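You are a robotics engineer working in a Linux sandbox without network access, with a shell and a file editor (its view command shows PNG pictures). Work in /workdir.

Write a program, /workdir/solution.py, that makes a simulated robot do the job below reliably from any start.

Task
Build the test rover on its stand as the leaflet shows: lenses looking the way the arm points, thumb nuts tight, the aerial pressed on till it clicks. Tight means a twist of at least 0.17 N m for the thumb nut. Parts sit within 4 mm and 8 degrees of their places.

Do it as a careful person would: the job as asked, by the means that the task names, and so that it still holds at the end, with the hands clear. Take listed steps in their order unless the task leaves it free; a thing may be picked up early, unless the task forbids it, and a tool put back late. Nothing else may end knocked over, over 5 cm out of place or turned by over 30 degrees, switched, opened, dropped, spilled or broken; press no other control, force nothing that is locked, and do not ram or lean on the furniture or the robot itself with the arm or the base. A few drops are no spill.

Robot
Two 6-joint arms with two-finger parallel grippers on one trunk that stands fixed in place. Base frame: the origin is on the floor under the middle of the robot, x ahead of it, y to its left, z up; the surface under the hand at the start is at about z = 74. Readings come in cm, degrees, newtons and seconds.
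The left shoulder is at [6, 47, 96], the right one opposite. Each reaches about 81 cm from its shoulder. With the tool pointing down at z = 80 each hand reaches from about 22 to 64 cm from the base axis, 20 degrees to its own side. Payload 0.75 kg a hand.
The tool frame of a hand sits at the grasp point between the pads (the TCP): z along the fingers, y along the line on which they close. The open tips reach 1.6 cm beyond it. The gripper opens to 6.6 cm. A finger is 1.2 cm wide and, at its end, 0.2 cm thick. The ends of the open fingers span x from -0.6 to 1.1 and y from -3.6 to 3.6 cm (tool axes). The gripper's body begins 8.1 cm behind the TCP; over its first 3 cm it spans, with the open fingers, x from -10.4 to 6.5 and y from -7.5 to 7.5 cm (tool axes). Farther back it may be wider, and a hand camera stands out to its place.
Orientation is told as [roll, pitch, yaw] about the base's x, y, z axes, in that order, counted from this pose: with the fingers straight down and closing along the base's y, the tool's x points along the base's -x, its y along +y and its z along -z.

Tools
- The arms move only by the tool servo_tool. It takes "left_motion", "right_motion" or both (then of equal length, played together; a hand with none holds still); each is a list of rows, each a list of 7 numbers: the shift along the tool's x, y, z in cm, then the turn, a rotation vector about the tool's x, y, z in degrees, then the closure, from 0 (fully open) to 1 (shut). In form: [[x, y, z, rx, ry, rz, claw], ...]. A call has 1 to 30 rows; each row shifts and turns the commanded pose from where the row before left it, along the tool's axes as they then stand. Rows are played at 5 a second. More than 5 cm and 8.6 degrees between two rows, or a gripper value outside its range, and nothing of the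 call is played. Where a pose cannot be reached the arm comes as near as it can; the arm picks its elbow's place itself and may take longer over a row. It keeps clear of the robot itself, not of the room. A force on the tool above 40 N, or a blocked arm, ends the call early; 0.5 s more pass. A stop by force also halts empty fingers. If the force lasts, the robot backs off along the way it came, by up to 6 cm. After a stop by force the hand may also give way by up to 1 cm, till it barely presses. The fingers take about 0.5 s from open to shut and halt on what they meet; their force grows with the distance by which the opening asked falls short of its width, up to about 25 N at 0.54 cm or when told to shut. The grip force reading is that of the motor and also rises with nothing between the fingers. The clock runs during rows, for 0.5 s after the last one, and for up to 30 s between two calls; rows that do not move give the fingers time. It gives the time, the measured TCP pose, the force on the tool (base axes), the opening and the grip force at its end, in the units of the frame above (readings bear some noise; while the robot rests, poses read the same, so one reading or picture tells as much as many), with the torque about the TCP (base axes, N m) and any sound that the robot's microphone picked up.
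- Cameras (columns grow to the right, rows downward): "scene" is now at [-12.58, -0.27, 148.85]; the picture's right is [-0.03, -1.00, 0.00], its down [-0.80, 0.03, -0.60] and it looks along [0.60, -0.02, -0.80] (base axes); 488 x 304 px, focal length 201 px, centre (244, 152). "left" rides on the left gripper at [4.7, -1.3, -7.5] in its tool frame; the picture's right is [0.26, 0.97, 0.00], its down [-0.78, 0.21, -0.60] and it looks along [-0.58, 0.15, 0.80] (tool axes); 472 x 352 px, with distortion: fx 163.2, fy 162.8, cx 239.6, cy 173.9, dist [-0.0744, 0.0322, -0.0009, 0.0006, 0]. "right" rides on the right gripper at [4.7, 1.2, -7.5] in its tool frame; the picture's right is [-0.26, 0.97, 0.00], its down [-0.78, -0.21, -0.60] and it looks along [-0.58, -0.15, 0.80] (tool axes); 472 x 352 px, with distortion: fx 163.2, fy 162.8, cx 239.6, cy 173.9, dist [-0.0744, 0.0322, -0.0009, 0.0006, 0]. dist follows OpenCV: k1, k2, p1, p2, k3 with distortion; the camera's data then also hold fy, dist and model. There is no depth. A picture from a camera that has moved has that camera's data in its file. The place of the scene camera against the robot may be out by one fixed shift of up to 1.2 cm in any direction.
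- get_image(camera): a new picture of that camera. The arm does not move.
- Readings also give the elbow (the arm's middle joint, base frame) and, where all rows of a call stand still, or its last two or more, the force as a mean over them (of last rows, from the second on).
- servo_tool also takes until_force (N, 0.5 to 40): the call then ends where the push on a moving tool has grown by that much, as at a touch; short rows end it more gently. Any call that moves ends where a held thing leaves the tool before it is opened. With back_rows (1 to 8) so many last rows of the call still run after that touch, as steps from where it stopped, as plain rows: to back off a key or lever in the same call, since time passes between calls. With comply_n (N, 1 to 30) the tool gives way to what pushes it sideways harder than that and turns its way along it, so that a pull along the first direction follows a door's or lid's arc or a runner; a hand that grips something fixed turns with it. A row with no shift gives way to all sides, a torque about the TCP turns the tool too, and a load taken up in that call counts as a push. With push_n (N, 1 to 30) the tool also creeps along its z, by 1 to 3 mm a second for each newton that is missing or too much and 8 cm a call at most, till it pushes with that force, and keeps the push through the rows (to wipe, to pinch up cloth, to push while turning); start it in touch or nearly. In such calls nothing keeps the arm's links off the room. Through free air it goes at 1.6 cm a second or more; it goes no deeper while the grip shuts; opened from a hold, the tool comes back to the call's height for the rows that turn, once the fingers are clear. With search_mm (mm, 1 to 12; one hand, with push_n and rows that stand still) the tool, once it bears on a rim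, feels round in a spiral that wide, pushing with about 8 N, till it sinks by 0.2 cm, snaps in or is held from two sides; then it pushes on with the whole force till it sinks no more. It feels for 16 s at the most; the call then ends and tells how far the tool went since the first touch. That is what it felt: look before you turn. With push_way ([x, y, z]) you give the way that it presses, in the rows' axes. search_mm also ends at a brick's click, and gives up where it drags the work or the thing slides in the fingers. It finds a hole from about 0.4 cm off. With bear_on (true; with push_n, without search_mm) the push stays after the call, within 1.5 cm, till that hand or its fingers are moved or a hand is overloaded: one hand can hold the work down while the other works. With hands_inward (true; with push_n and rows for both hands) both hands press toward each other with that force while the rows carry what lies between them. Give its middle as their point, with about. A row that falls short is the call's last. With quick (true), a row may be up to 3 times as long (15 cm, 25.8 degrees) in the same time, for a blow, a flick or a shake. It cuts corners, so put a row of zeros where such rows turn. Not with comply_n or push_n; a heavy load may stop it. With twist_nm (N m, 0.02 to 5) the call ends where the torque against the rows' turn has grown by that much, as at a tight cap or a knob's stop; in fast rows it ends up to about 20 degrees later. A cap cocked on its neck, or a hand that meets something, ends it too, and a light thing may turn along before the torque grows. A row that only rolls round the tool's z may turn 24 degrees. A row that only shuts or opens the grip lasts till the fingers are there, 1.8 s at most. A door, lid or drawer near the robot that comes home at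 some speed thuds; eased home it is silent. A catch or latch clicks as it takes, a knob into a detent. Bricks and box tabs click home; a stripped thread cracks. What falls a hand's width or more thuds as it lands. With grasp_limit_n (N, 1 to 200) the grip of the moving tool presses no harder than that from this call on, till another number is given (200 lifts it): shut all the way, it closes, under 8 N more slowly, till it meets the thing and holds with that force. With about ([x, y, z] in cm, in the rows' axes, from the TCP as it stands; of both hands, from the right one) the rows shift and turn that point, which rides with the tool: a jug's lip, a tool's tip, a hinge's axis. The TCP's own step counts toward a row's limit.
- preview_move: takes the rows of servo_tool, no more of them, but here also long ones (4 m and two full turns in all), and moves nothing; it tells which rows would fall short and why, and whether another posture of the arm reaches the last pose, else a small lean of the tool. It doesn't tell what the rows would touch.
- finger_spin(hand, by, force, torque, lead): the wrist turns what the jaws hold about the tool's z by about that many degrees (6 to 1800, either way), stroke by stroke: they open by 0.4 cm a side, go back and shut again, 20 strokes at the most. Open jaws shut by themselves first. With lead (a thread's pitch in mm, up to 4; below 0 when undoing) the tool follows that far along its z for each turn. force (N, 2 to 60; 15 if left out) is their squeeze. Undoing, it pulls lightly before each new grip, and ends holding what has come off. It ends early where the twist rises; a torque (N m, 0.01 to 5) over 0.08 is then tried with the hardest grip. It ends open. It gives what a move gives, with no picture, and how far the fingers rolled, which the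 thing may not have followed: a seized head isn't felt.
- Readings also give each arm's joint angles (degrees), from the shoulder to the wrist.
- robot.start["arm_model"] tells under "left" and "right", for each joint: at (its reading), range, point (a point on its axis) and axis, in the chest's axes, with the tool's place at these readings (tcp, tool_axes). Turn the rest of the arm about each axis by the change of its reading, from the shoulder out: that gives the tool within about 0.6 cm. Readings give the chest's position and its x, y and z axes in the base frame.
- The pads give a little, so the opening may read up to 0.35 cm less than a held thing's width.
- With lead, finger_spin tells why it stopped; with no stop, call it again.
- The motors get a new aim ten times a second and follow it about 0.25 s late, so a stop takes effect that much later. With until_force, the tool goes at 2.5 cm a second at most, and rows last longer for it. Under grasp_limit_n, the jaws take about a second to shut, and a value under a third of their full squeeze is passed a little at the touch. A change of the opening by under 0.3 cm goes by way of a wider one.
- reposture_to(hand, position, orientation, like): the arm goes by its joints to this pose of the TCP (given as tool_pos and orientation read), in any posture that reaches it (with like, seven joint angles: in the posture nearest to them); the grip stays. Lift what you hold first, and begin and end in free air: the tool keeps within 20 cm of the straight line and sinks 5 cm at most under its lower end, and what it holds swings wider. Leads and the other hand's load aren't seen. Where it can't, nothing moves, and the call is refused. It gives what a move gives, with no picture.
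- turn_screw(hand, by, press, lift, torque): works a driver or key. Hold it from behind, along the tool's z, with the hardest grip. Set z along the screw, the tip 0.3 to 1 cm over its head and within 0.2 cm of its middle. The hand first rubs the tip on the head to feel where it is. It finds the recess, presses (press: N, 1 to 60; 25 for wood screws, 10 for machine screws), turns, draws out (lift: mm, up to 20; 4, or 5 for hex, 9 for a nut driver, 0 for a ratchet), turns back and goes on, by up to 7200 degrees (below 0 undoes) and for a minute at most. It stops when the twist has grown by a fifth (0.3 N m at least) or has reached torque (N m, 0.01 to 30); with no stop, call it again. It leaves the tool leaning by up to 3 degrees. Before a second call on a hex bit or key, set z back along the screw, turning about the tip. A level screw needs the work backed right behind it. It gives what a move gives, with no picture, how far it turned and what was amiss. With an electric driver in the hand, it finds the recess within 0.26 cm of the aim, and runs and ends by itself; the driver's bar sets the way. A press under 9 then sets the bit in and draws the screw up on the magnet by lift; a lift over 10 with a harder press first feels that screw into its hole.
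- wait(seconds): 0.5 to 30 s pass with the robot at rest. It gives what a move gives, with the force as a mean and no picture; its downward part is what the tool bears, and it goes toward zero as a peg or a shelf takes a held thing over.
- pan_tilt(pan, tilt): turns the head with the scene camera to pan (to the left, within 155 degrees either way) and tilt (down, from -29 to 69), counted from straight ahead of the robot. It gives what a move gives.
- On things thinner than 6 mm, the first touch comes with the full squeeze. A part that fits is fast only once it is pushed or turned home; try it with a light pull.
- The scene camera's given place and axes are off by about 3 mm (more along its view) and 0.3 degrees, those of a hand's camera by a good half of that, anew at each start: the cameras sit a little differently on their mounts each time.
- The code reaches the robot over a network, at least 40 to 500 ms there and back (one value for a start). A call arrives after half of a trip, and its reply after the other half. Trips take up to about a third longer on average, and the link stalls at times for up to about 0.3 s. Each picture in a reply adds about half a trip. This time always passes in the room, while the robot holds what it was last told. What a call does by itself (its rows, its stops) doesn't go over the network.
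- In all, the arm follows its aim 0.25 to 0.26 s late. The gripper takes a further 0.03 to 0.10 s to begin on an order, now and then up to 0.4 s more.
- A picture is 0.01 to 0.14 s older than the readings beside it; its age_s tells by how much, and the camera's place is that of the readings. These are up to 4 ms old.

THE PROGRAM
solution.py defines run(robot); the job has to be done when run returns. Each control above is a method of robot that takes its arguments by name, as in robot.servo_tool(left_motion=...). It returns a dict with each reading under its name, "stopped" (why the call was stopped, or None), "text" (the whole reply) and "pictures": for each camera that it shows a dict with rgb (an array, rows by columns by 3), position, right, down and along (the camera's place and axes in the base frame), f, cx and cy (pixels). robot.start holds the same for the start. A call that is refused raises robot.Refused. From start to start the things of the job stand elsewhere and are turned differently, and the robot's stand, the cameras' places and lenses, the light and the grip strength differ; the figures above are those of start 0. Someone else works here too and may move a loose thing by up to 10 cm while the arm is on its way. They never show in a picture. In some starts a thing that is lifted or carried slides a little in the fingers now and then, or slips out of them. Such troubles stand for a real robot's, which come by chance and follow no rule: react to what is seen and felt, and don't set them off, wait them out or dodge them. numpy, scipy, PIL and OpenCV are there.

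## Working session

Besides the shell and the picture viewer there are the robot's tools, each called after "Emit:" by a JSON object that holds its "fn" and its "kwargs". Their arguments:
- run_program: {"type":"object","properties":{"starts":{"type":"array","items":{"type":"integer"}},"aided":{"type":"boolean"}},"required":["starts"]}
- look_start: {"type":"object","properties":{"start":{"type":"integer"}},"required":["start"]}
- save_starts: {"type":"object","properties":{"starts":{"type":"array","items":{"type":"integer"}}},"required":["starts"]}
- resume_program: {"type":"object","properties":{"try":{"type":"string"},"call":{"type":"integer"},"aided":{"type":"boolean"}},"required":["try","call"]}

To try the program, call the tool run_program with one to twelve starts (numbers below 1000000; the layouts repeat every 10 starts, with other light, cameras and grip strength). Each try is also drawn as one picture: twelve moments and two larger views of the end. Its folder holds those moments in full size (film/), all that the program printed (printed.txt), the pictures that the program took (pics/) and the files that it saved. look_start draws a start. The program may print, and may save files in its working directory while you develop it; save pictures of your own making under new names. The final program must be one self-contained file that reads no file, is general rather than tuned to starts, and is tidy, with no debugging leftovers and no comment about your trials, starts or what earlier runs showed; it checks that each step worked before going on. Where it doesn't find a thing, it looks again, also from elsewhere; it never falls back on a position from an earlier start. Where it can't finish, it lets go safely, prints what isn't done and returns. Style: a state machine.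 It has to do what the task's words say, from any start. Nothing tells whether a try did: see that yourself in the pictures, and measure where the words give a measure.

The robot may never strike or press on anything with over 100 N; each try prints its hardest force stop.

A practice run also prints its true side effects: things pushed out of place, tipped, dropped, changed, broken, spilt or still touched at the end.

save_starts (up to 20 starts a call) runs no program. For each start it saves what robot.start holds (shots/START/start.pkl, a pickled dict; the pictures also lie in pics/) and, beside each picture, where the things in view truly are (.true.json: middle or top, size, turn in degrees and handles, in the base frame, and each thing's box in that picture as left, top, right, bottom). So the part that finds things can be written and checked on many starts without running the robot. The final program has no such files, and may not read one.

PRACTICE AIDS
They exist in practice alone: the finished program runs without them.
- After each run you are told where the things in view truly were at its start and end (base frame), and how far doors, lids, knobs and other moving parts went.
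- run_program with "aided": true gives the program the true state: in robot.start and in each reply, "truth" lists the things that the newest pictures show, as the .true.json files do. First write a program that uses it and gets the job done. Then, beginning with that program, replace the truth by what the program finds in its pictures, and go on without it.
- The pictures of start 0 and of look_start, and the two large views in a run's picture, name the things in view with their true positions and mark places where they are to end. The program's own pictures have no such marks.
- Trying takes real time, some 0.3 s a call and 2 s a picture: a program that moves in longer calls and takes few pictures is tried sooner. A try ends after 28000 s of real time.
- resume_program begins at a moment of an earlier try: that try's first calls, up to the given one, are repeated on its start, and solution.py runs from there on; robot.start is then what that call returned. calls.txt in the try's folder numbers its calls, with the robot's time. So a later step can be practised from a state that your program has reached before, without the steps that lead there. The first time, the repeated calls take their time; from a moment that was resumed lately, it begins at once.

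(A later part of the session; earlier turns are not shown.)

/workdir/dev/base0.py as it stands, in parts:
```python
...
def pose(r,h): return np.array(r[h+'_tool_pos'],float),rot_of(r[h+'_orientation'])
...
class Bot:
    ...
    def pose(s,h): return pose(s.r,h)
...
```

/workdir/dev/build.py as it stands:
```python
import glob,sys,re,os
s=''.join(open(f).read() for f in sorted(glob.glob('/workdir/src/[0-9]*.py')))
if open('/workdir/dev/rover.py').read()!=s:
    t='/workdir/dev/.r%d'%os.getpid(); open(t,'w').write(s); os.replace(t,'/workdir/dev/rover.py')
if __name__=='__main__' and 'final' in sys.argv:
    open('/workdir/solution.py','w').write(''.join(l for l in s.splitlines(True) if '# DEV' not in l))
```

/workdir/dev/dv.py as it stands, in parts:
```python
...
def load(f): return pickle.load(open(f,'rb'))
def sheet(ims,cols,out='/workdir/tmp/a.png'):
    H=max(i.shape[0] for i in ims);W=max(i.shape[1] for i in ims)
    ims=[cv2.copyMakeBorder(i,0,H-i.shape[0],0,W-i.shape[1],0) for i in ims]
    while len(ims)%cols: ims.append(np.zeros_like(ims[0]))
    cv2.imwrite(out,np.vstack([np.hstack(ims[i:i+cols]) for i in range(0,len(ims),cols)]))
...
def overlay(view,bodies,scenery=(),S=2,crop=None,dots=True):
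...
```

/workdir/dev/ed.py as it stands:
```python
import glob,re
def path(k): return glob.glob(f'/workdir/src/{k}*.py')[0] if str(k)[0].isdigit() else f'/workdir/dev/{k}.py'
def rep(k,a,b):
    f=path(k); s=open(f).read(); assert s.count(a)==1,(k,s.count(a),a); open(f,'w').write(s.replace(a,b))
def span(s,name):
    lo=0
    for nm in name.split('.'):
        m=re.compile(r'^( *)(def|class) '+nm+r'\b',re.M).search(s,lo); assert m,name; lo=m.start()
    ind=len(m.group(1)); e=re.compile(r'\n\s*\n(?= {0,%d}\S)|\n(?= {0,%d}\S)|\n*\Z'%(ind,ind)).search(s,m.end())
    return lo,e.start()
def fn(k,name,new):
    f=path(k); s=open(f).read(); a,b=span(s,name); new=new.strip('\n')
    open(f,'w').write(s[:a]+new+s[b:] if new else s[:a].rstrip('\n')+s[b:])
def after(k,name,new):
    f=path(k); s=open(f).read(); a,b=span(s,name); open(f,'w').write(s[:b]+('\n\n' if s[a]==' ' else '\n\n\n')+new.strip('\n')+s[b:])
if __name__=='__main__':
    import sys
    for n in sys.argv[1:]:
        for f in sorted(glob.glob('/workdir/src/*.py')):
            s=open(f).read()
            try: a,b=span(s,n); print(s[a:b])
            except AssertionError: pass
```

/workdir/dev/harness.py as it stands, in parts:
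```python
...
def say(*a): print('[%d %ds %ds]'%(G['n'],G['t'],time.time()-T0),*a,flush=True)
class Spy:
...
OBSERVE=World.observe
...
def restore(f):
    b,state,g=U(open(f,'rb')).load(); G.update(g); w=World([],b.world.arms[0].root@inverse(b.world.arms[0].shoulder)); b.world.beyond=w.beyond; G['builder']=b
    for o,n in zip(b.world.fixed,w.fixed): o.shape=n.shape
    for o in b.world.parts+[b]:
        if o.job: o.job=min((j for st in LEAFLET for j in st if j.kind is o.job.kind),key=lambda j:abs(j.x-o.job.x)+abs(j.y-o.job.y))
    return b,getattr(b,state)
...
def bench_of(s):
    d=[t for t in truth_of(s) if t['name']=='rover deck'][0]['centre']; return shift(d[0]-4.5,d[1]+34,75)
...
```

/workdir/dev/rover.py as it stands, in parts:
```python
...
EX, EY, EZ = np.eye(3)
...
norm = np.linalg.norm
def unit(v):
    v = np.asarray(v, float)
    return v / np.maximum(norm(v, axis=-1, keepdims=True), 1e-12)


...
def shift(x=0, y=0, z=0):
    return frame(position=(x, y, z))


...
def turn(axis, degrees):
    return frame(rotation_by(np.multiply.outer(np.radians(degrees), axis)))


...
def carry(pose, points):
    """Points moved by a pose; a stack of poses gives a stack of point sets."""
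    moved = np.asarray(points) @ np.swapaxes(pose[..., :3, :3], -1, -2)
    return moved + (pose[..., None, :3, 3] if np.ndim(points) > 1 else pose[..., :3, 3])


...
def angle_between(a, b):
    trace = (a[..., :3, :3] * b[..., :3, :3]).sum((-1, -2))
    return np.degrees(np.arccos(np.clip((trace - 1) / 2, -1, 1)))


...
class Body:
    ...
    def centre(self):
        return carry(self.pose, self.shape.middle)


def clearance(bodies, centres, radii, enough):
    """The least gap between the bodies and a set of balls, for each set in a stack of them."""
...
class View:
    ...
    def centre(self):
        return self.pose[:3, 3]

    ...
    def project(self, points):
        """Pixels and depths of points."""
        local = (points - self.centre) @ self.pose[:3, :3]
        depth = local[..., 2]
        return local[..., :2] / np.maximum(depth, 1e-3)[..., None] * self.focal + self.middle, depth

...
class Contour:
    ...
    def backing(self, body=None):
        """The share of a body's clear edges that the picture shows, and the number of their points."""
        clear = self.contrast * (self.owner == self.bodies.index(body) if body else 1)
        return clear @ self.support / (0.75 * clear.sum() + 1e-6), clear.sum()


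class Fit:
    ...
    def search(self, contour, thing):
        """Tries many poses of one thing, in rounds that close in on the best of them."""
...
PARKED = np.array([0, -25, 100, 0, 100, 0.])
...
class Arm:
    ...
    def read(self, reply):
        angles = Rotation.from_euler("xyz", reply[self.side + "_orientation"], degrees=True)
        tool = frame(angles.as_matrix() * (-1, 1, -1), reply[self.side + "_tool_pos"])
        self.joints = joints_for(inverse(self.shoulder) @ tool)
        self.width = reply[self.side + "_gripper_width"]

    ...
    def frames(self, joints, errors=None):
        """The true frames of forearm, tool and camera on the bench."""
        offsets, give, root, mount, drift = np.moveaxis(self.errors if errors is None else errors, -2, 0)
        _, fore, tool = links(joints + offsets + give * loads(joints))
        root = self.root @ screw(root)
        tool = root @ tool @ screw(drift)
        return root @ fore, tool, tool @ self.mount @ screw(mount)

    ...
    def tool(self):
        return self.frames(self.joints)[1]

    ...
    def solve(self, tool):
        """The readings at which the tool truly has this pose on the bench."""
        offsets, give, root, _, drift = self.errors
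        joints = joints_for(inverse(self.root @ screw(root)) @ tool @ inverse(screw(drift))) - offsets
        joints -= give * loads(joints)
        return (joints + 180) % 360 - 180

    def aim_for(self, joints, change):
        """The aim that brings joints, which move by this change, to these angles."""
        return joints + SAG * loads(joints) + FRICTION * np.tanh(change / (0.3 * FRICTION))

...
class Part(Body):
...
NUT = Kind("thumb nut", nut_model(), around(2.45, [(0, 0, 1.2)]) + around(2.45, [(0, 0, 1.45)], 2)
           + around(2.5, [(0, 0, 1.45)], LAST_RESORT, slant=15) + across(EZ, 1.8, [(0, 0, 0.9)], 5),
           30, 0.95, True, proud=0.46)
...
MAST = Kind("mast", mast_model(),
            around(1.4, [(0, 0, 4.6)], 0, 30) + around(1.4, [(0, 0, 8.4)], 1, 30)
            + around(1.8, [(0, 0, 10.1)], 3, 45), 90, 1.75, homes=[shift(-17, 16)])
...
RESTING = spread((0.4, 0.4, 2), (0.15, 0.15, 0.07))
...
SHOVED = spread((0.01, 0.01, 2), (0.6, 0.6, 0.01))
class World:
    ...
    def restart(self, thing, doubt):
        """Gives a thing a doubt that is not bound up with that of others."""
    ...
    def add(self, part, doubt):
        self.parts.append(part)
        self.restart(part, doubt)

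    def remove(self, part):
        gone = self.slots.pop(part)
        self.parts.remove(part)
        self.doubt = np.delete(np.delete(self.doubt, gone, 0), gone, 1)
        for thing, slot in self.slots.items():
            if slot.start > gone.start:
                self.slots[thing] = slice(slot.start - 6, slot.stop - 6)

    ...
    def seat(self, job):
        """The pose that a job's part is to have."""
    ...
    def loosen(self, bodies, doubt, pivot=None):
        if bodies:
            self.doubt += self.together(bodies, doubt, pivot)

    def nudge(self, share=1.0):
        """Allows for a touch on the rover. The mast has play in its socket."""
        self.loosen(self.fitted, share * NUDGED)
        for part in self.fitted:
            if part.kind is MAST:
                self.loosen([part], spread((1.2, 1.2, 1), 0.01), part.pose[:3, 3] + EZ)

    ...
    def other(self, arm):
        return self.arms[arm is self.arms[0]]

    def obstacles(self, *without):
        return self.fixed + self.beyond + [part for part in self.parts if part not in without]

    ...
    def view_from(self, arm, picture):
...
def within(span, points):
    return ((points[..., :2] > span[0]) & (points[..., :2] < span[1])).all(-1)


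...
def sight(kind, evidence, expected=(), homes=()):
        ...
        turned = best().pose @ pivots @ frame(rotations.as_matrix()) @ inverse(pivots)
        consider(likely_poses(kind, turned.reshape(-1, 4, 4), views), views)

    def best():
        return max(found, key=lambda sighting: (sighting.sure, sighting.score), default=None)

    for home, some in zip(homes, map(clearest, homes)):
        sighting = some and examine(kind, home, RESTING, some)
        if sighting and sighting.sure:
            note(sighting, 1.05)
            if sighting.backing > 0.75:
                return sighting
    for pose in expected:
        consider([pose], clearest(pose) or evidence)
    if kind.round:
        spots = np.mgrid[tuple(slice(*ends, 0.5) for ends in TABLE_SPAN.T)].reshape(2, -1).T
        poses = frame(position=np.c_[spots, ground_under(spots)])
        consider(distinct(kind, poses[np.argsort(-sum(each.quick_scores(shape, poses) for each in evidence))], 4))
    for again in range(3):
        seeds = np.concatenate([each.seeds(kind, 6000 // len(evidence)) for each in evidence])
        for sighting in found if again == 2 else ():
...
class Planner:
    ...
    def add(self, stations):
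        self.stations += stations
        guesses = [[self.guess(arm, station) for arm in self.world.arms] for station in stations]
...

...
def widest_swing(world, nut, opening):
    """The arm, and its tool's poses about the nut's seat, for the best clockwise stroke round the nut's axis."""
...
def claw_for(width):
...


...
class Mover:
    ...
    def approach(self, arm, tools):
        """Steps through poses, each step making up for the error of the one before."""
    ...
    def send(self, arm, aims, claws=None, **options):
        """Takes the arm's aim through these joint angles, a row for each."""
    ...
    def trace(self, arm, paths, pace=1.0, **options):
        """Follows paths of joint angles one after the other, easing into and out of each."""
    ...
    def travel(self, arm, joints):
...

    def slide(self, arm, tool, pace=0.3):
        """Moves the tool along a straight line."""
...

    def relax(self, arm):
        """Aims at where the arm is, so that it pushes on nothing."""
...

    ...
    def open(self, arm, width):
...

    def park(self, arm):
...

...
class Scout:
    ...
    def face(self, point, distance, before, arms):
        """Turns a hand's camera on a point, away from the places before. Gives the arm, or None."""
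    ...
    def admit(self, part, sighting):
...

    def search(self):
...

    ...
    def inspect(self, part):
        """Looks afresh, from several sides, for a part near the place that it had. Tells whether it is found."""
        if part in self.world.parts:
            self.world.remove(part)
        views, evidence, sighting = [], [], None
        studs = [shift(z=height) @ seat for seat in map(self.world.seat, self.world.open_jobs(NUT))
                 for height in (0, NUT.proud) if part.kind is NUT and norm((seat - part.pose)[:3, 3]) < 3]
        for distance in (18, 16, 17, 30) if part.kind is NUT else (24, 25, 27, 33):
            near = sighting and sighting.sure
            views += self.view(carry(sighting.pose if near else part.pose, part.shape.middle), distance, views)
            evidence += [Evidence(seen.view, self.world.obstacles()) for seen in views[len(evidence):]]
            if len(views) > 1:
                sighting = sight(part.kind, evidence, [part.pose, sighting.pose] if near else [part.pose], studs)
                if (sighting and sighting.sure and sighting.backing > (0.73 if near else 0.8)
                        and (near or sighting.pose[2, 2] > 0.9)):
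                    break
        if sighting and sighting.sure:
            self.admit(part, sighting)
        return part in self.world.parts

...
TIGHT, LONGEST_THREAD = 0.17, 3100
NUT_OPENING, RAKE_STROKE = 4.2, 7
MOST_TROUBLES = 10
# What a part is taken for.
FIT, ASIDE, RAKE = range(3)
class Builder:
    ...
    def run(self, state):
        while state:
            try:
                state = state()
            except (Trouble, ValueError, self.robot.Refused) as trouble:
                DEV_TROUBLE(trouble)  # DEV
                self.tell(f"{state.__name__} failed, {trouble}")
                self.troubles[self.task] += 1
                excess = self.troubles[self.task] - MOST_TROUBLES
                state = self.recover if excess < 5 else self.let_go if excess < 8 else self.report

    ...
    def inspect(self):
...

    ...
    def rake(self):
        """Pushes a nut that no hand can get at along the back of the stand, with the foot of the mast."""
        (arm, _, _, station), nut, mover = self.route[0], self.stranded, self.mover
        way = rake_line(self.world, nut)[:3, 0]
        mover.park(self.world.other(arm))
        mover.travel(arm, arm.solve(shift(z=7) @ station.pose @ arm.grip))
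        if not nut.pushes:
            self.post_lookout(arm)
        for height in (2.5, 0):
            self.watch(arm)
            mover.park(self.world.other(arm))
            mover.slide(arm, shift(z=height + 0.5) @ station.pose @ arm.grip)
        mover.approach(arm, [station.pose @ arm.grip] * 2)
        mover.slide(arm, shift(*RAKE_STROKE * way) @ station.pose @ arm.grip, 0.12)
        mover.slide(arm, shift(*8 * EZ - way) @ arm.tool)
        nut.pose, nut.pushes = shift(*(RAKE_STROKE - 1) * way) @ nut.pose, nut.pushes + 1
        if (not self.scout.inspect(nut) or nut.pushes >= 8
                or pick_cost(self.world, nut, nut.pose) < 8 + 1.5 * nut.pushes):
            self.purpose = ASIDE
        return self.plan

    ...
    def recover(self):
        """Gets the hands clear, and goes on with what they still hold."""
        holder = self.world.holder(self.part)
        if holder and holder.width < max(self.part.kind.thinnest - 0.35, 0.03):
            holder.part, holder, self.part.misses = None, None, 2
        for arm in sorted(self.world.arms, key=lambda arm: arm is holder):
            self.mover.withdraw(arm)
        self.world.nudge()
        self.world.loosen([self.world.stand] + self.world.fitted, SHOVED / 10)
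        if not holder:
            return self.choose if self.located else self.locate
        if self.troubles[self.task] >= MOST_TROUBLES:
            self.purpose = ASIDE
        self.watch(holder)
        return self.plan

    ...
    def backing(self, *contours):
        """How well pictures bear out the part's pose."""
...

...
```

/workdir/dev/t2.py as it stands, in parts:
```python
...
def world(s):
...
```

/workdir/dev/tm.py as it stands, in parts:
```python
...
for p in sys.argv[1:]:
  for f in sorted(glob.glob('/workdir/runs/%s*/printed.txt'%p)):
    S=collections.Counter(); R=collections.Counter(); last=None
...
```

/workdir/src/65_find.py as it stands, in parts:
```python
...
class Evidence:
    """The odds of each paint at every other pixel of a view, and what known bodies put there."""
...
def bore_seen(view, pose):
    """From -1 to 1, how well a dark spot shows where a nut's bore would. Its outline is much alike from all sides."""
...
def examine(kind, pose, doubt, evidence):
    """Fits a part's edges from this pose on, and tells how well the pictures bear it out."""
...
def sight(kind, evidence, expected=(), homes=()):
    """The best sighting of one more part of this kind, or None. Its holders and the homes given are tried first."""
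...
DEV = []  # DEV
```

View /workdir/tmp/m226.png

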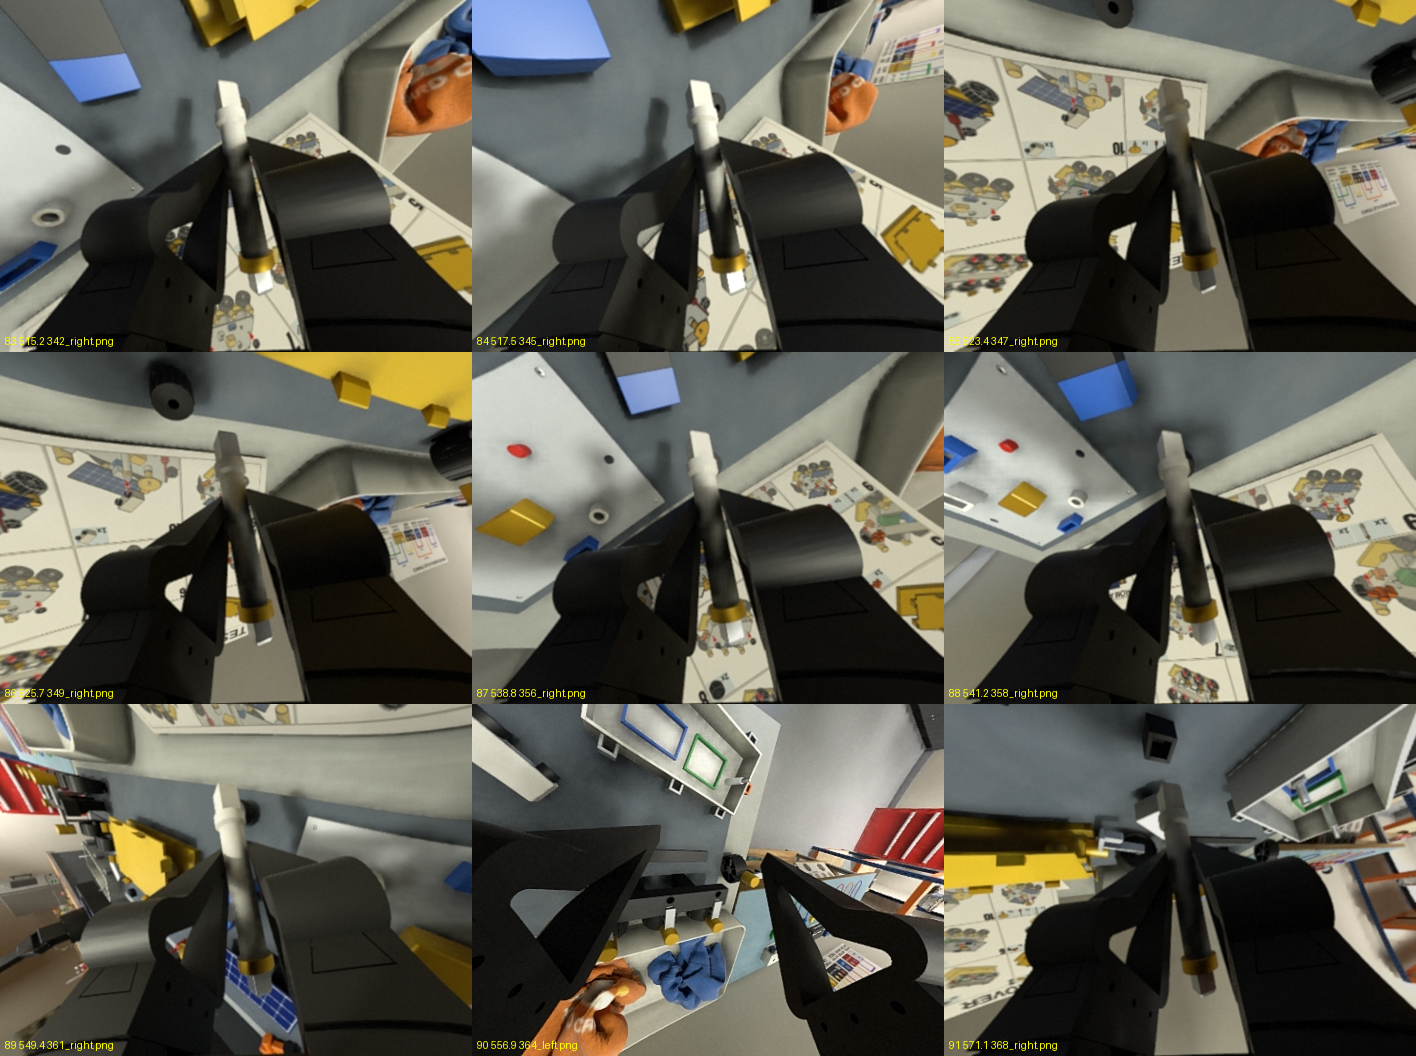

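View /workdir/tmp/m226b.png

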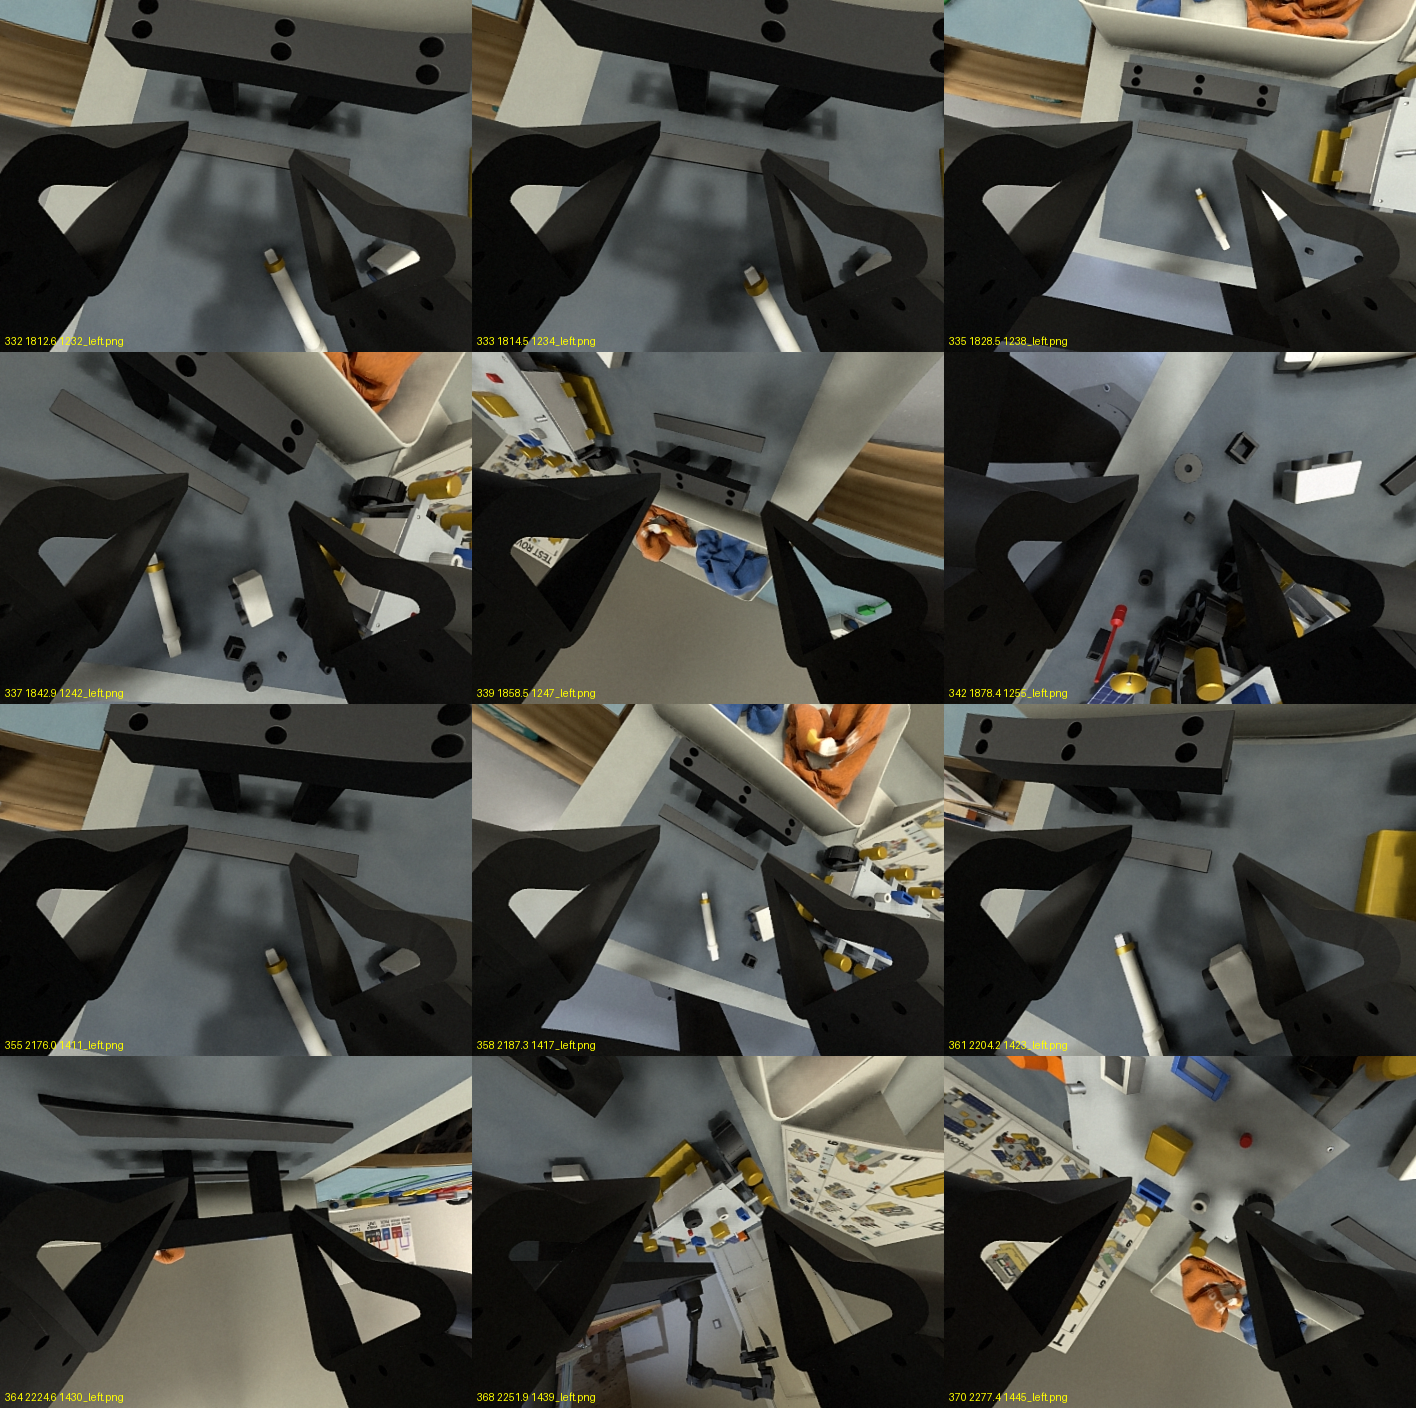

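```bash
cd /workdir/dev; cat > t9.py <<'E'
from ck import *
import json
from PIL import Image
H.say=lambda *a:None
f=sorted(glob.glob('/workdir/runs/047_start203/ck_*tighten*'))[0]
b=H.restore(f)[0]; w=b.world
for p in list(w.parts):
    if not p.job or p.kind is NUT: w.remove(p)
d='/workdir/runs/049_start226/pics/'
def P(f):
    j=json.load(open(f[:-3]+'json')); j['rgb']=np.array(Image.open(f).convert('RGB')); return j
fs=sorted(glob.glob(d+'*.png'),key=lambda f:int(f.split('/')[-1].split('_')[0]))[3:]
L,R=w.arms
for a in w.arms: a.errors[:]=0; w.restart(a,a.DOUBT); a.joints=PARKED.copy(); a.width=6.6
w.loosen([w.stand]+w.fitted,SHOVED); w.nudge(3)
def look(i):
    v=w.view_from(L,P(fs[i])); c=H.OBSERVE(w,L,v); return v,c
for i in (335,337,339,335,337,339): print(i,(lambda c:c and round(c.backing()[0],2))(look(i)[1]),end=' ')
print(); ims=[]; exp=[shift(2,28)]; out=[]
for ids in ((332,333),(332,333,334,335),(336,337),(336,337,338,339),(355,356),(355,356,357,358),(359,360,361),(362,363,364),(365,366,367)):
    ev=[Evidence(v,w.obstacles()) for v,c in map(look,ids) if c]
    s=sight(NUT,ev,exp)
    if s:
        print(ids,len(ev),s.sure,'back %.2f score %.0f'%(s.backing,s.score),carry(s.pose,NUT.shape.middle),s.pose[2,2].round(2),'bore',np.array([bore_seen(e.view,s.pose) for e in s.evidence]),'gap',clearance(w.fixed[2:3],carry(s.pose,NUT.shape.edges),0,3))
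        examine(NUT,s.pose,RESTING/10,s.evidence); print('    ',np.array(H.rover.DEV[-1]))
        if s.sure: exp=[s.pose]
        v=ev[0].view; c=carry(s.pose,NUT.shape.middle)
        ims.append(lab(overlay(v,w.fixed+[Part(NUT,s.pose)],S=min(8,300/(2*4*v.focal/abs(v.project(c)[1]))),crop=(c,4,300),dots=True),str(ids)))
sheet([gam(i,0.6) for i in ims],5)
E
time ./py t9.py; sed -n 37,92p ../src/65_find.py;  sed -n 145,151p ../src/65_find.py
```

```text
335 0.9 337 0.88 339 0.88 335 0.91 337 0.88 339 0.88 
(332, 333) 2 True back 0.85 score 432 [-10.75  24.81   1.14] -0.36 bore [-0. -0.] gap 3.0
     [ 0.85 -0.14  2.82 58.  ]
(332, 333, 334, 335) 4 True back 0.70 score 307 [-20.16  11.8    0.88] 1.0 bore [0.79] gap 3.0
     [ 0.7  -0.35  2.27 52.74]
(336, 337) 2 True back 0.80 score 99 [-14.07   2.29   1.29] -0.48 bore [-0.] gap 3.0
     [ 0.74 -0.34  2.22 16.  ]
(336, 337, 338, 339) 4 True back 0.82 score 92 [-14.31   2.35   1.33] -0.52 bore [-0.] gap 3.0
     [ 0.85 -0.55  1.76 24.  ]
(355, 356) 2 False back 0.26 score 504 [ 2.51 27.87  8.86] 0.82 bore [-0.33 -0.52] gap -0.3053135871887207
     [ 0.25 -0.13  1.38 76.19]
(355, 356, 357, 358) 4 True back 0.68 score 65 [-21.31   2.9    1.23] -0.25 bore [-0.5] gap 3.0
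     [ 0.65 -0.04  2.72 16.  ]
(359, 360, 361) 3 True back 0.64 score 189 [ 3.57 33.68  0.62] 0.36 bore [-0. -0. -0.] gap -0.08233273029327393
     [ 0.61 -0.57  0.71 96.  ]
(362, 363, 364) 3 True back 0.65 score 366 [-2.43 51.53  1.13] -0.56 bore [0.53] gap 3.0
     [ 0.63 -0.82  1.67 53.27]
(365, 366, 367) 3 True back 0.64 score 25 [5.07 2.59 0.63] 1.0 bore [-0.] gap 3.0
     [ 0.53 -0.66  0.83 13.85]
class Evidence:
    """The odds of each paint at every other pixel of a view, and what known bodies put there."""

    def __init__(self, view, bodies):
        self.view, self.bodies = view, []
        self.rays = view.rays(np.moveaxis(np.mgrid[:view.size[1]:2, :view.size[0]:2][::-1], 0, -1) + 0.5)
        self.depth = np.where(view.open[::2, ::2], np.inf, 0)
        self.paint = np.full(self.depth.shape, UNKNOWN)
        for body in bodies:
            self.cover(body)
        light = np.log(cv2.resize(np.float32(view.rgb), self.depth.shape[::-1], interpolation=cv2.INTER_AREA) + 10)
        tint, plain = light @ MIX.T, np.isin(self.paint, (MAT, TABLE, WHITE))
        tint -= np.median(np.vstack([tint[0, :1], tint[plain] - TINTS[self.paint[plain], :3]]), axis=0)
        odds = []
        for mean, scatter in TINTS.reshape(-1, 2, 3):
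            a, b = unit(mean[1:] - GREY)
            off = (tint - np.float32(mean)) @ np.float32(np.array([EX, (0, a, -b), (0, b, a)]) / scatter)
            odds.append((1 + (off * off).sum(-1) / 7) ** -5 / np.float32(scatter.prod()))
        # White that faces the light is washed out to the mat's own hue.
        glare = np.float32(np.interp(tint[..., 0], (0.3, 0.5), (0, 0.8))) * odds[MAT]
        odds[WHITE], odds[MAT] = odds[WHITE] + glare, odds[MAT] - glare
        self.odds = np.log(odds / np.max(odds, axis=0) + 0.03)
        self.odds[UNKNOWN] = -0.7
        self.odds[WHITE:METAL + 1, light.min(-1) > np.log(250)] = 0
        # Slate is what black looks like where it faces the light.
        self.odds[SLATE] = np.maximum(self.odds[SLATE], self.odds[BLACK] - 0.1)

    def cast(self, body):
        """The pixels at which a body would show, with its depths and paints there."""
        sight = body.centre - self.view.centre
        room = sight @ sight - body.shape.radius ** 2
        rows, columns = np.nonzero((self.rays @ sight > np.sqrt(abs(room))) | (room < 0))
        scene = Scene([body], self.view.centre)
        depth, met = scene.cast(self.rays[rows, columns])
        front = depth < self.depth[rows, columns]
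        return (rows[front], columns[front]), depth[front], scene.paint[met[front]]

    def cover(self, body):
        where, depth, paint = self.cast(body)
        self.depth[where], self.paint[where] = depth, paint
        self.bodies.append(body)

    def gains(self, paint, where):
        return self.odds[(paint, *where)] - self.odds[(self.paint[where], *where)]

    def quick_scores(self, shape, poses):
        """How much better each pose of a shape explains the colours, less what spills over its outline."""
        directions, points, paints, areas = shape.sights
        local = np.float32(inverse(self.view.pose) @ poses)
        sight = np.einsum("ni,nij->nj", carry(local, shape.middle), local[:, :3, :3])
        nearest = (sight @ directions.T).argmin(1)
        x, y, z = (local[:, :3, :3] @ points[nearest] + local[:, :3, 3:]).swapaxes(0, 1)
        where = tuple(np.clip((v / np.maximum(z, 0.1) * self.view.focal + middle + 0.5) / 2, 0, size - 1).astype(int)
                      for v, middle, size in zip((y, x), self.view.middle[::-1].tolist(), self.depth.shape))
        gains = self.gains(paints[nearest], where) * (np.sqrt(x * x + y * y + z * z) < self.depth[where] + 0.3)
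        return (gains[:, :60].mean(1) - 0.8 * np.maximum(gains[:, 60:], 0).mean(1)) * areas[nearest]


def buried(evidence, points, depth):
    """The share of each set of points that lies so deep inside things on the table."""
    return np.mean(clearance(evidence[0].bodies[1:], points[..., None, :], -depth, depth) < 0, -1)


real	0m30.535s
user	0m28.849s
sys	0m0.910s
```

View /workdir/tmp/a.png

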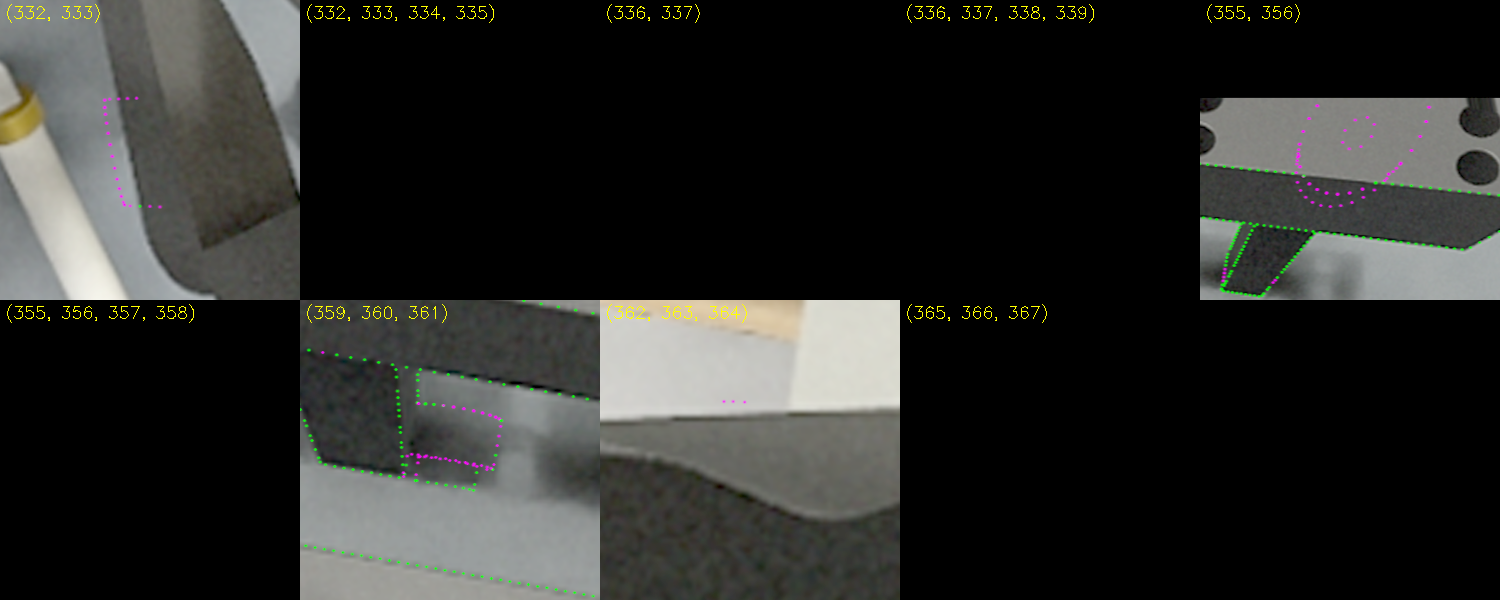

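```bash
cd /workdir; grep -H "admit thumb nut" runs/03[5-9]*/printed.txt runs/04*/printed.txt | sed 's/runs\///; s/\/printed.txt//; s/admit thumb nut//' | python3 -c "
import sys,re,numpy as np
L=[(float(re.search(r'\] +([0-9.]+) (up|est)',l).group(1)),l.strip()) for l in sys.stdin]
print(len(L),np.percentile([a for a,_ in L],(1,5,10,25,50)))
for a,l in sorted(L)[:28]: print(l[:120])
"; grep -H "admit " runs/04*/printed.txt | grep -v nut| sed 's/runs\///; s/\/printed.txt//; s/admit//' | python3 -c "
import sys,re,numpy as np
L=[(float(re.search(r'\] +([0-9.]+) (up|est)',l).group(1)),l.strip()) for l in sys.stdin]
print(len(L),np.percentile([a for a,_ in L],(1,5,10,25,50)))
for a,l in sorted(L)[:8]: print(l[:150])
"; awk '$2>1860 && $2<1900' runs/049_start218/calls.txt | tr '\n' ';'
```

```text
245 [0.6344 0.762  0.824  0.89   0.94  ]
043_start161:[208 323s 486s]    [10.1  8.2  0.9] 0.60 up 1.00
047_start206:[154 328s 558s]    [10.1 -5.7  0.5] 0.61 up 0.94
036_start100:[236 465s 486s]    [10.8 35.1  0.9] 0.63 up 1.00
044_start160:[246 443s 592s]    [11.3 -3.9  0.9] 0.64 up 1.00
044_start160:[264 499s 674s]    [10.2 -9.8  0.9] 0.69 up 1.00
044_start161:[178 292s 360s]    [ 9.4 14.5  0.9] 0.69 up 1.00
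039_start131:[171 321s 425s]    [ 9.1 14.4  0.9] 0.70 up 1.00
038_start129:[43 95s 174s]    [-12.3  14.6   0.9] 0.71 up 1.00
038_start129:[917 1446s 1489s]    [-7.6 14.2  0.9] 0.73 up 1.00
036_start100:[180 347s 364s]    [11.6 41.5  1.2] 0.75 up -0.30
038_start123:[778 1098s 1060s]    [-24.3   7.6  -0.2] 0.75 up 0.48
038_start129:[756 1147s 1157s]    [-12.3  14.7   0.9] 0.75 up 1.00
043_start161:[191 285s 436s]    [10.2 14.1  0.9] 0.76 up 1.00
037_start113:[55 103s 213s]    [-24.4   7.6  -0.3] 0.77 up 0.10
043_start161:[456 704s 991s]    [9.9 6.8 0.9] 0.77 up 1.00
042_start149:[41 59s 150s]    [-12.3  14.7   0.9] 0.78 up 1.00
037_start114:[29 44s 179s]    [ 8.7 21.9  0.3] 0.79 up -0.60
047_start203:[1030 1811s 3540s]    [ -3.9 -44.    0.9] 0.79 up 1.00
038_start120:[57 128s 196s]    [  7.7 -11.6   0.9] 0.81 up 1.00
038_start129:[34 40s 139s]    [-12.3  14.6   0.9] 0.81 up 1.00
047_start205:[1125 1591s 3157s]    [-17.9 -34.1   0.9] 0.81 up 1.00
047_start206:[1177 1986s 3653s]    [  9.8 -17.7   0.9] 0.81 up 1.00
047_start206:[965 1588s 3048s]    [-20.3   1.7   0.9] 0.81 up 1.00
038_start120:[869 1301s 1450s]    [-15.5 -36.8   0.9] 0.82 up 1.00
041_start156:[222 360s 432s]    [10.3 -5.3  0.9] 0.82 up 1.00
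041_start150:[1138 1844s 2368s]    [-17.2 -38.4   0.9] 0.83 up 1.00
041_start150:[1142 1853s 2379s]    [-17.2 -38.4   0.9] 0.83 up 1.00
042_start149:[814 1175s 1816s]    [-12.3  14.6   0.9] 0.83 up 1.00
697 [0.67 0.77 0.8  0.85 0.9 ]
047_start206:[49 111s 264s]    solar wing [ -8.7 -24.5   1.7] 0.62 up 1.00
041_start155:[1484 2538s 3114s]    camera head [-20.2  23.8   1.7] 0.66 up 1.00
047_start203:[41 69s 128s]    solar wing [ -8.6 -39.1   1.6] 0.66 up 1.00
047_start203:[41 69s 195s]    mast [-17.   16.    5.8] 0.66 up 1.00
047_start205:[41 60s 112s]    solar wing [ -8.7 -24.5   1.7] 0.66 up 1.00
047_start206:[41 63s 136s]    solar wing [ -8.7 -39.    1.6] 0.66 up 1.00
041_start150:[41 65s 93s]    wheel leg [10.6 38.8  4.9] 0.67 up 0.68
047_start206:[41 63s 120s]    solar wing [ -8.7 -24.4   1.7] 0.67 up 1.00
1398 1860.8 s servo_tool;1399 1861.6 s reposture_to;1400 1862.4 s reposture_to;1401 1863.9 s servo_tool;1402 1865.7 s servo_tool;1403 1866.5 s servo_tool;1404 1868.3 s servo_tool;1405 1869.1 s reposture_to;1406 1870.0 s reposture_to;1407 1870.9 s servo_tool;1408 1872.7 s servo_tool;1409 1873.7 s servo_tool;1410 1875.5 s servo_tool;1411 1876.3 s reposture_to;1412 1877.2 s reposture_to;1413 1878.2 s servo_tool;1414 1880.0 s servo_tool;1415 1880.9 s servo_tool;1416 1882.7 s servo_tool;1417 1882.8 s get_image;1418 1887.8 s servo_tool;1419 1887.9 s get_image;1420 1889.5 s servo_tool;1421 1890.3 s reposture_to;1422 1891.2 s reposture_to;1423 1892.7 s servo_tool;1424 1893.7 s servo_tool;1425 1894.7 s servo_tool;1426 1896.5 s servo_tool;1427 1897.3 s reposture_to;1428 1898.1 s reposture_to;1429 1899.1 s servo_tool;
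```

```bash
cd /workdir/dev; cat > e_.py <<'E'
from ed import *
rep('78','''        if sighting and sighting.sure:
            self.admit(part, sighting)
''','''        if sighting and sighting.sure:
            doubted = part.dead_ends > 1 or norm((sighting.pose - part.pose)[:2, 3]) > 15
            if not (doubted and part.kind is NUT and sighting.backing < 0.75):
                self.admit(part, sighting)
''')
rep('78','''"""Looks afresh, from several sides, for a part near the place that it had. Tells whether it is found."""''',
'''"""Looks afresh, from several sides, for a part near the place that it had. Tells whether it is found.

        A shadow may pass for a nut, so one that turns up far off or out of reach has to be seen clearly.
        """''')
rep('80','''        if (not self.scout.inspect(nut) or nut.pushes >= 8
''','''        if (not self.scout.inspect(nut) or nut.pushes >= 8 or not within(RAKE_SPAN, nut.centre)
''')
rep('80','''NUT_OPENING, RAKE_STROKE = 4.2, 7
''','''NUT_OPENING, RAKE_STROKE = 4.2, 7
RAKE_SPAN = np.array([(4, -24), (19, 18)])
''')
rep('80','''                self.troubles[self.task] += 1
''','''                self.troubles[self.task] += 3 if "passed its limit" in str(trouble) else 1
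''')
rep('80','''        if self.troubles[self.task] >= MOST_TROUBLES:
            self.purpose = ASIDE''','''        if self.troubles[self.task] >= MOST_TROUBLES / (2 if self.purpose == RAKE else 1):
            self.purpose = ASIDE''')
E
./py e_.py && ./py build.py; ./py ed.py within; awk '$2>2020 && $2<2035' ../runs/049_start218/calls.txt | tr '\n' ';'
cat > x1.py <<'E'
from harness import *
import harness as H
def setup(robot):
    G['robot']=spy=Spy(robot); G['B']=bench_of(218)
    saved=os.path.exists('/workdir/tmp/x218.pkl')
    b,_=restore('/workdir/tmp/x218.pkl' if saved else sorted(glob.glob('/workdir/runs/047_start203/ck_*tighten*'))[-1]); w=b.world
    for a in w.arms:
        a.read(robot.start); a.aim,a.strays,a.claw=a.joints,np.inf,0.5
    if saved: return b
    for p in list(w.loose): w.remove(p)
    for k,c in ((MAST,MAST.homes[0]),): w.add(Part(k,c),RESTING)
    for p in w.parts:
        if p.kind is NUT: p.pose=w.seat(p.job)
    for a in w.arms: a.errors[:]=0; w.restart(a,a.DOUBT)
    w.loosen([w.stand]+w.fitted,SHOVED/4); w.nudge(3)
    for a in w.arms:
        if not a.parked: b.mover.relax(a); b.mover.slide(a,shift(z=8)@a.tool)
    for a in w.arms: b.mover.park(a)
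    for a in w.arms:
        seen=[]
        for d in (30,24,20,20):
            if b.scout.face(np.array([0,4 if a.side=='left' else -4,8]),d,seen,[a]): c=b.mover.look(a); seen.append(a.frames(a.joints)[2][:3,3])
    H.P(open('/workdir/tmp/x218.pkl','wb')).dump((b,'choose',{}))
    return b
def at_nut(b,nut):
    b.part,b.job=nut,nut.job; m=b.mover; arm,grips=widest_swing(b.world,nut,NUT_OPENING)
    m.park(b.world.other(arm)); m.open(arm,NUT_OPENING); tools=shift(*b.world.seat(b.job)[:3,3])@grips
    for k,z in ((len(tools)//2,5),(0,2)): m.travel(arm,arm.solve(shift(z=z)@tools[k])); b.look(arm)
    say('NUT',nut.centre,arm.side,len(grips),'tilt',np.degrees(np.arccos(-grips[0][2,2])))
    return arm,grips,shift(*b.world.seat(b.job)[:3,3])@grips
def begin(b,arm,grips,tools,first):
    m=b.mover; m.open(arm,NUT_OPENING)
    back=np.linspace(angle_between(grips,arm.tool).argmin(),first,12).round().astype(int); over=arm.solve(shift(z=1.8)@tools[back])
    m.trace(arm,[np.array([arm.joints,over[0]]),over],(0.5,2.5),quick=True); m.approach(arm,[shift(z=h)@tools[first] for h in (0.8,0)])
def go(b,arm,tools,claws,tag,**o):
    q=arm.solve(tools); ch=np.diff(np.vstack([arm.joints,q]),axis=0); st=''
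    try: b.mover.send(arm,arm.aim_for(q,ch),claws,**o)
    except Stopped as s: st=str(s)[:80]
    r=b.mover.reply; say('##',tag,'w',arm.width,'G',r[arm.side+'_grasp_force'],'M',r[arm.side+'_moment'],'F',r[arm.side+'_contact_force'],'lag',(arm.aim-arm.joints)[3:],st)
def leave(b,arm):
    b.mover.open(arm,NUT_OPENING); b.mover.slide(arm,shift(z=2)@arm.tool@shift(z=-3)); b.mover.look(arm); b.mover.park(arm)
E
cat > ../solution.py <<'E'
import sys; sys.path.insert(0,'/workdir/dev')
from x1 import *
def run(robot):
  try:
    b=setup(robot); m=b.mover
    nuts=sorted([p for p in b.world.parts if p.kind is NUT],key=lambda p:p.centre[1])
    arm,grips,tools=at_nut(b,nuts[0]); n=len(tools); f=n//3
    begin(b,arm,grips,tools,f); go(b,arm,tools[f+1:f+5],claw_for(4.2),'free')
    begin(b,arm,grips,tools,f); go(b,arm,tools[[f]*6],np.linspace(claw_for(3),claw_for(1.4),6),'slow close'); go(b,arm,tools[f+1:f+5],1,'slip')
    m.open(arm,5); go(b,arm,tools[[f+4]],1,'fast close'); go(b,arm,tools[f+5:f+9],1,'slip')
    for k in range(5):
        begin(b,arm,grips,tools,0); T=tools[2::2][:18]
        go(b,arm,T,np.resize([1,1,1,claw_for(4.2),claw_for(4.2)],len(T)),'impact',quick=True,twist_nm=0.2)
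    leave(b,arm)
    arm,grips,tools=at_nut(b,nuts[1]); n=len(tools); f=n//3
    begin(b,arm,grips,tools,f); go(b,arm,tools[f+1:f+5],claw_for(4.2),'free')
    for roll in (0,3,-3,6,-6):
        begin(b,arm,grips,tools,f); go(b,arm,tools[[f]],1,'close')
        c=b.world.seat(b.job)[:3,3]+1.2*EZ
        T=np.array([shift(*c)@turn(unit(np.cross(t[:3,1],EZ)),roll*(i+1)/6)@shift(*-c)@t for i,t in enumerate(tools[f+1:f+7])])
        go(b,arm,T,1,'pry %d'%roll,twist_nm=0.17)
    leave(b,arm)
  except Exception: print(traceback.format_exc()[-1500:])
E
python3 -c "
import sys; sys.path.insert(0,'/workdir'); import solution"
```

```text
def within(span, points):
    return ((points[..., :2] > span[0]) & (points[..., :2] < span[1])).all(-1)
1526 2020.3 s servo_tool;1527 2021.2 s reposture_to;1528 2022.0 s reposture_to;1529 2023.0 s servo_tool;1530 2024.8 s servo_tool;1531 2026.0 s servo_tool;1532 2027.8 s servo_tool;1533 2027.8 s get_image;1534 2032.3 s servo_tool;
```

Emit:
{"fn": "resume_program", "kwargs": {"try": "049_start218", "call": 1533}}

```text
start 218: the program ran to its end; ended at 2201 s after 107 calls; force stops 0; side effects: none; picture: runs/050_start218/film.png
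truly, at the start (base frame, cm): rover chassis middle [37.0, 30.0, 78.1], turned -90.0 degrees; wheel leg middle [40.5, 9.3, 79.8], turned 2.0 degrees; wheel leg middle [51.8, 30.7, 80.4], turned -90.0 degrees; wheel leg middle [51.8, 22.7, 80.4], turned -90.0 degrees; wheel leg middle [47.5, 45.4, 79.8], turned 8.0 degrees; wheel leg middle [58.2, 30.7, 80.4], turned 90.0 degrees; wheel leg middle [58.2, 22.7, 80.4], turned 90.0 degrees; rover battery middle [39.5, -9.2, 76.5], turned -80.0 degrees; rover computer middle [29.6, -21.3, 76.5], turned 17.0 degrees; rover deck middle [55.5, -35.3, 76.3], turned -90.0 degrees; solar wing middle [42.3, -25.8, 76.7], turned -90.0 degrees; solar wing middle [42.3, -40.3, 76.7], turned -90.0 degrees; camera mast middle [34.0, 14.7, 80.8], turned -90.0 degrees; camera head middle [31.5, 4.0, 76.7], turned 54.0 degrees; dish aerial middle [40.5, 0.5, 77.3], turned 89.0 degrees; coring arm middle [26.1, -30.1, 74.9], turned -55.0 degrees
truly, at the end (base frame, cm): rover chassis middle [50.4, -2.3, 82.6], turned -90.0 degrees; wheel leg middle [58.3, -9.4, 80.5], turned 90.0 degrees; wheel leg middle [42.5, 6.1, 80.5], turned -90.0 degrees; wheel leg middle [42.5, -1.6, 80.5], turned -90.0 degrees; wheel leg middle [42.6, -9.4, 80.5], turned -90.0 degrees; wheel leg middle [58.3, -1.6, 80.5], turned 90.0 degrees; wheel leg middle [58.2, 6.2, 80.5], turned 90.0 degrees; rover deck middle [50.4, -1.6, 85.3], turned -90.0 degrees; solar wing middle [42.3, -25.8, 76.7], turned -90.0 degrees; solar wing middle [42.3, -40.3, 76.7], turned -90.0 degrees; camera mast middle [34.0, 14.7, 80.8], turned -90.0 degrees; camera head middle [31.5, 4.0, 76.7], turned 54.0 degrees; dish aerial middle [34.0, -2.3, 77.3], turned 34.0 degrees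; coring arm middle [50.5, -15.4, 83.2], turned 0.0 degrees; thumb nut middle [50.4, 7.0, 85.3], turned 121.0 degrees; thumb nut middle [50.4, -10.2, 85.3], turned -15.0 degrees
 33  18  88 -83] dq [ 0.09  0.14 -0.41  0.14  0.45  0.03]
[1138 2150s 2497s]     look 293 left 0.92 cam 0.4 0.15 0.94/72 moved [-0.1  0.  -0.   0.  -0.  -0. ] 
[1138 2150s 2497s] NUT [-0.59  8.29 10.23] left 24 tilt 20.000000000000046
[1141 2154s 2500s]     approach l err [-0.1  -0.1  -0.2   0.    0.01  0.06]
[1142 2155s 2501s] ## free w 4.18 G 0.1 M [0.07, 0.07, 0.07] F [8.0, -7.1, -0.6] lag [-0.38  0.08  0.61] 
[1145 2159s 2504s]     approach l err [ 0.2   0.1   0.2   0.01  0.09 -0.05]
[1146 2160s 2506s] ## close w 2.41 G 20.5 M [-0.03, -0.11, 0.14] F [0.0, 1.0, 0.3] lag [-0.02 -0.43  0.17] 
[1147 2162s 2511s] ## pry 0 w 2.38 G 20.8 M [-0.01, -0.06, 0.12] F [-6.7, 6.6, 0.4] lag [-0.23  0.02  0.52] 
[1151 2167s 2514s]     approach l err [-0.2  -0.   -0.1  -0.01  0.02 -0.06]
[1152 2168s 2517s] ## close w 2.41 G 21.5 M [-0.09, -0.07, -0.06] F [-4.6, 4.1, 0.6] lag [ 0.34  0.22 -0.25] 
[1153 2170s 2521s] STOPPED stopped in row 4 (left hand): the torque grew by the amount asked; the commanded pose is now the measured one
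[1153 2170s 2521s] ## pry 3 w 2.35 G 21.4 M [-0.08, 0.0, -0.19] F [0.0, -0.8, -0.6] lag [0. 0. 0.] stopped in row 4 (left hand): the torque grew by the amount asked; the commanded
[1157 2174s 2526s]     approach l err [-0.    0.    0.1   0.03  0.03 -0.13]
[1158 2174s 2527s] ## close w 2.41 G 20.8 M [0.03, 0.1, 0.09] F [3.6, -4.4, -3.8] lag [0.29 0.24 0.15] 
[1159 2177s 2535s] ## pry -3 w 2.41 G 20.8 M [0.14, -0.18, 0.14] F [-8.2, 5.1, -0.6] lag [-0.19 -0.06  0.22] 
[1163 2182s 2540s]     approach l err [ 0.4   0.4   0.   -0.13  0.04 -0.18]
[1164 2183s 2543s] ## close w 2.38 G 21.3 M [0.2, 0.06, 0.14] F [4.6, -5.6, -0.7] lag [ 0.36 -0.68 -0.25] 
[1165 2186s 2556s] ## pry 6 w 2.41 G 20.6 M [-0.08, 0.15, 0.13] F [11.6, -11.0, 0.8] lag [0.06 0.28 0.64] 
[1169 2191s 2565s]     approach l err [ 0.1  -0.1   0.    0.03  0.04  0.03]
[1170 2192s 2569s] ## close w 2.35 G 21.1 M [0.07, 0.12, -0.02] F [1.1, -0.3, 0.7] lag [-0.07 -0.19  0.19] 
[1171 2193s 2572s] STOPPED stopped in row 2 (left hand): the torque grew by the amount asked; the commanded pose is now the measured one
[1171 2193s 2572s] ## pry -6 w 2.38 G 21.1 M [-0.07, -0.02, -0.07] F [-4.9, 4.9, 0.8] lag [0. 0. 0.] stopped in row 2 (left hand): the torque grew by the amount asked; the commanded
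[1174 2196s 2577s]     look 294 left 0.91 cam 0.1 0.14 0.96/73 moved [-0.   0.1 -0.1 -0.  -0.  -0. ] 
[1176 2201s 2582s]     travel left [  0 -25 100   0 100 -33] dq [-0.09 -0.21 -0.13 -0.27  0.26 -0.02]
```

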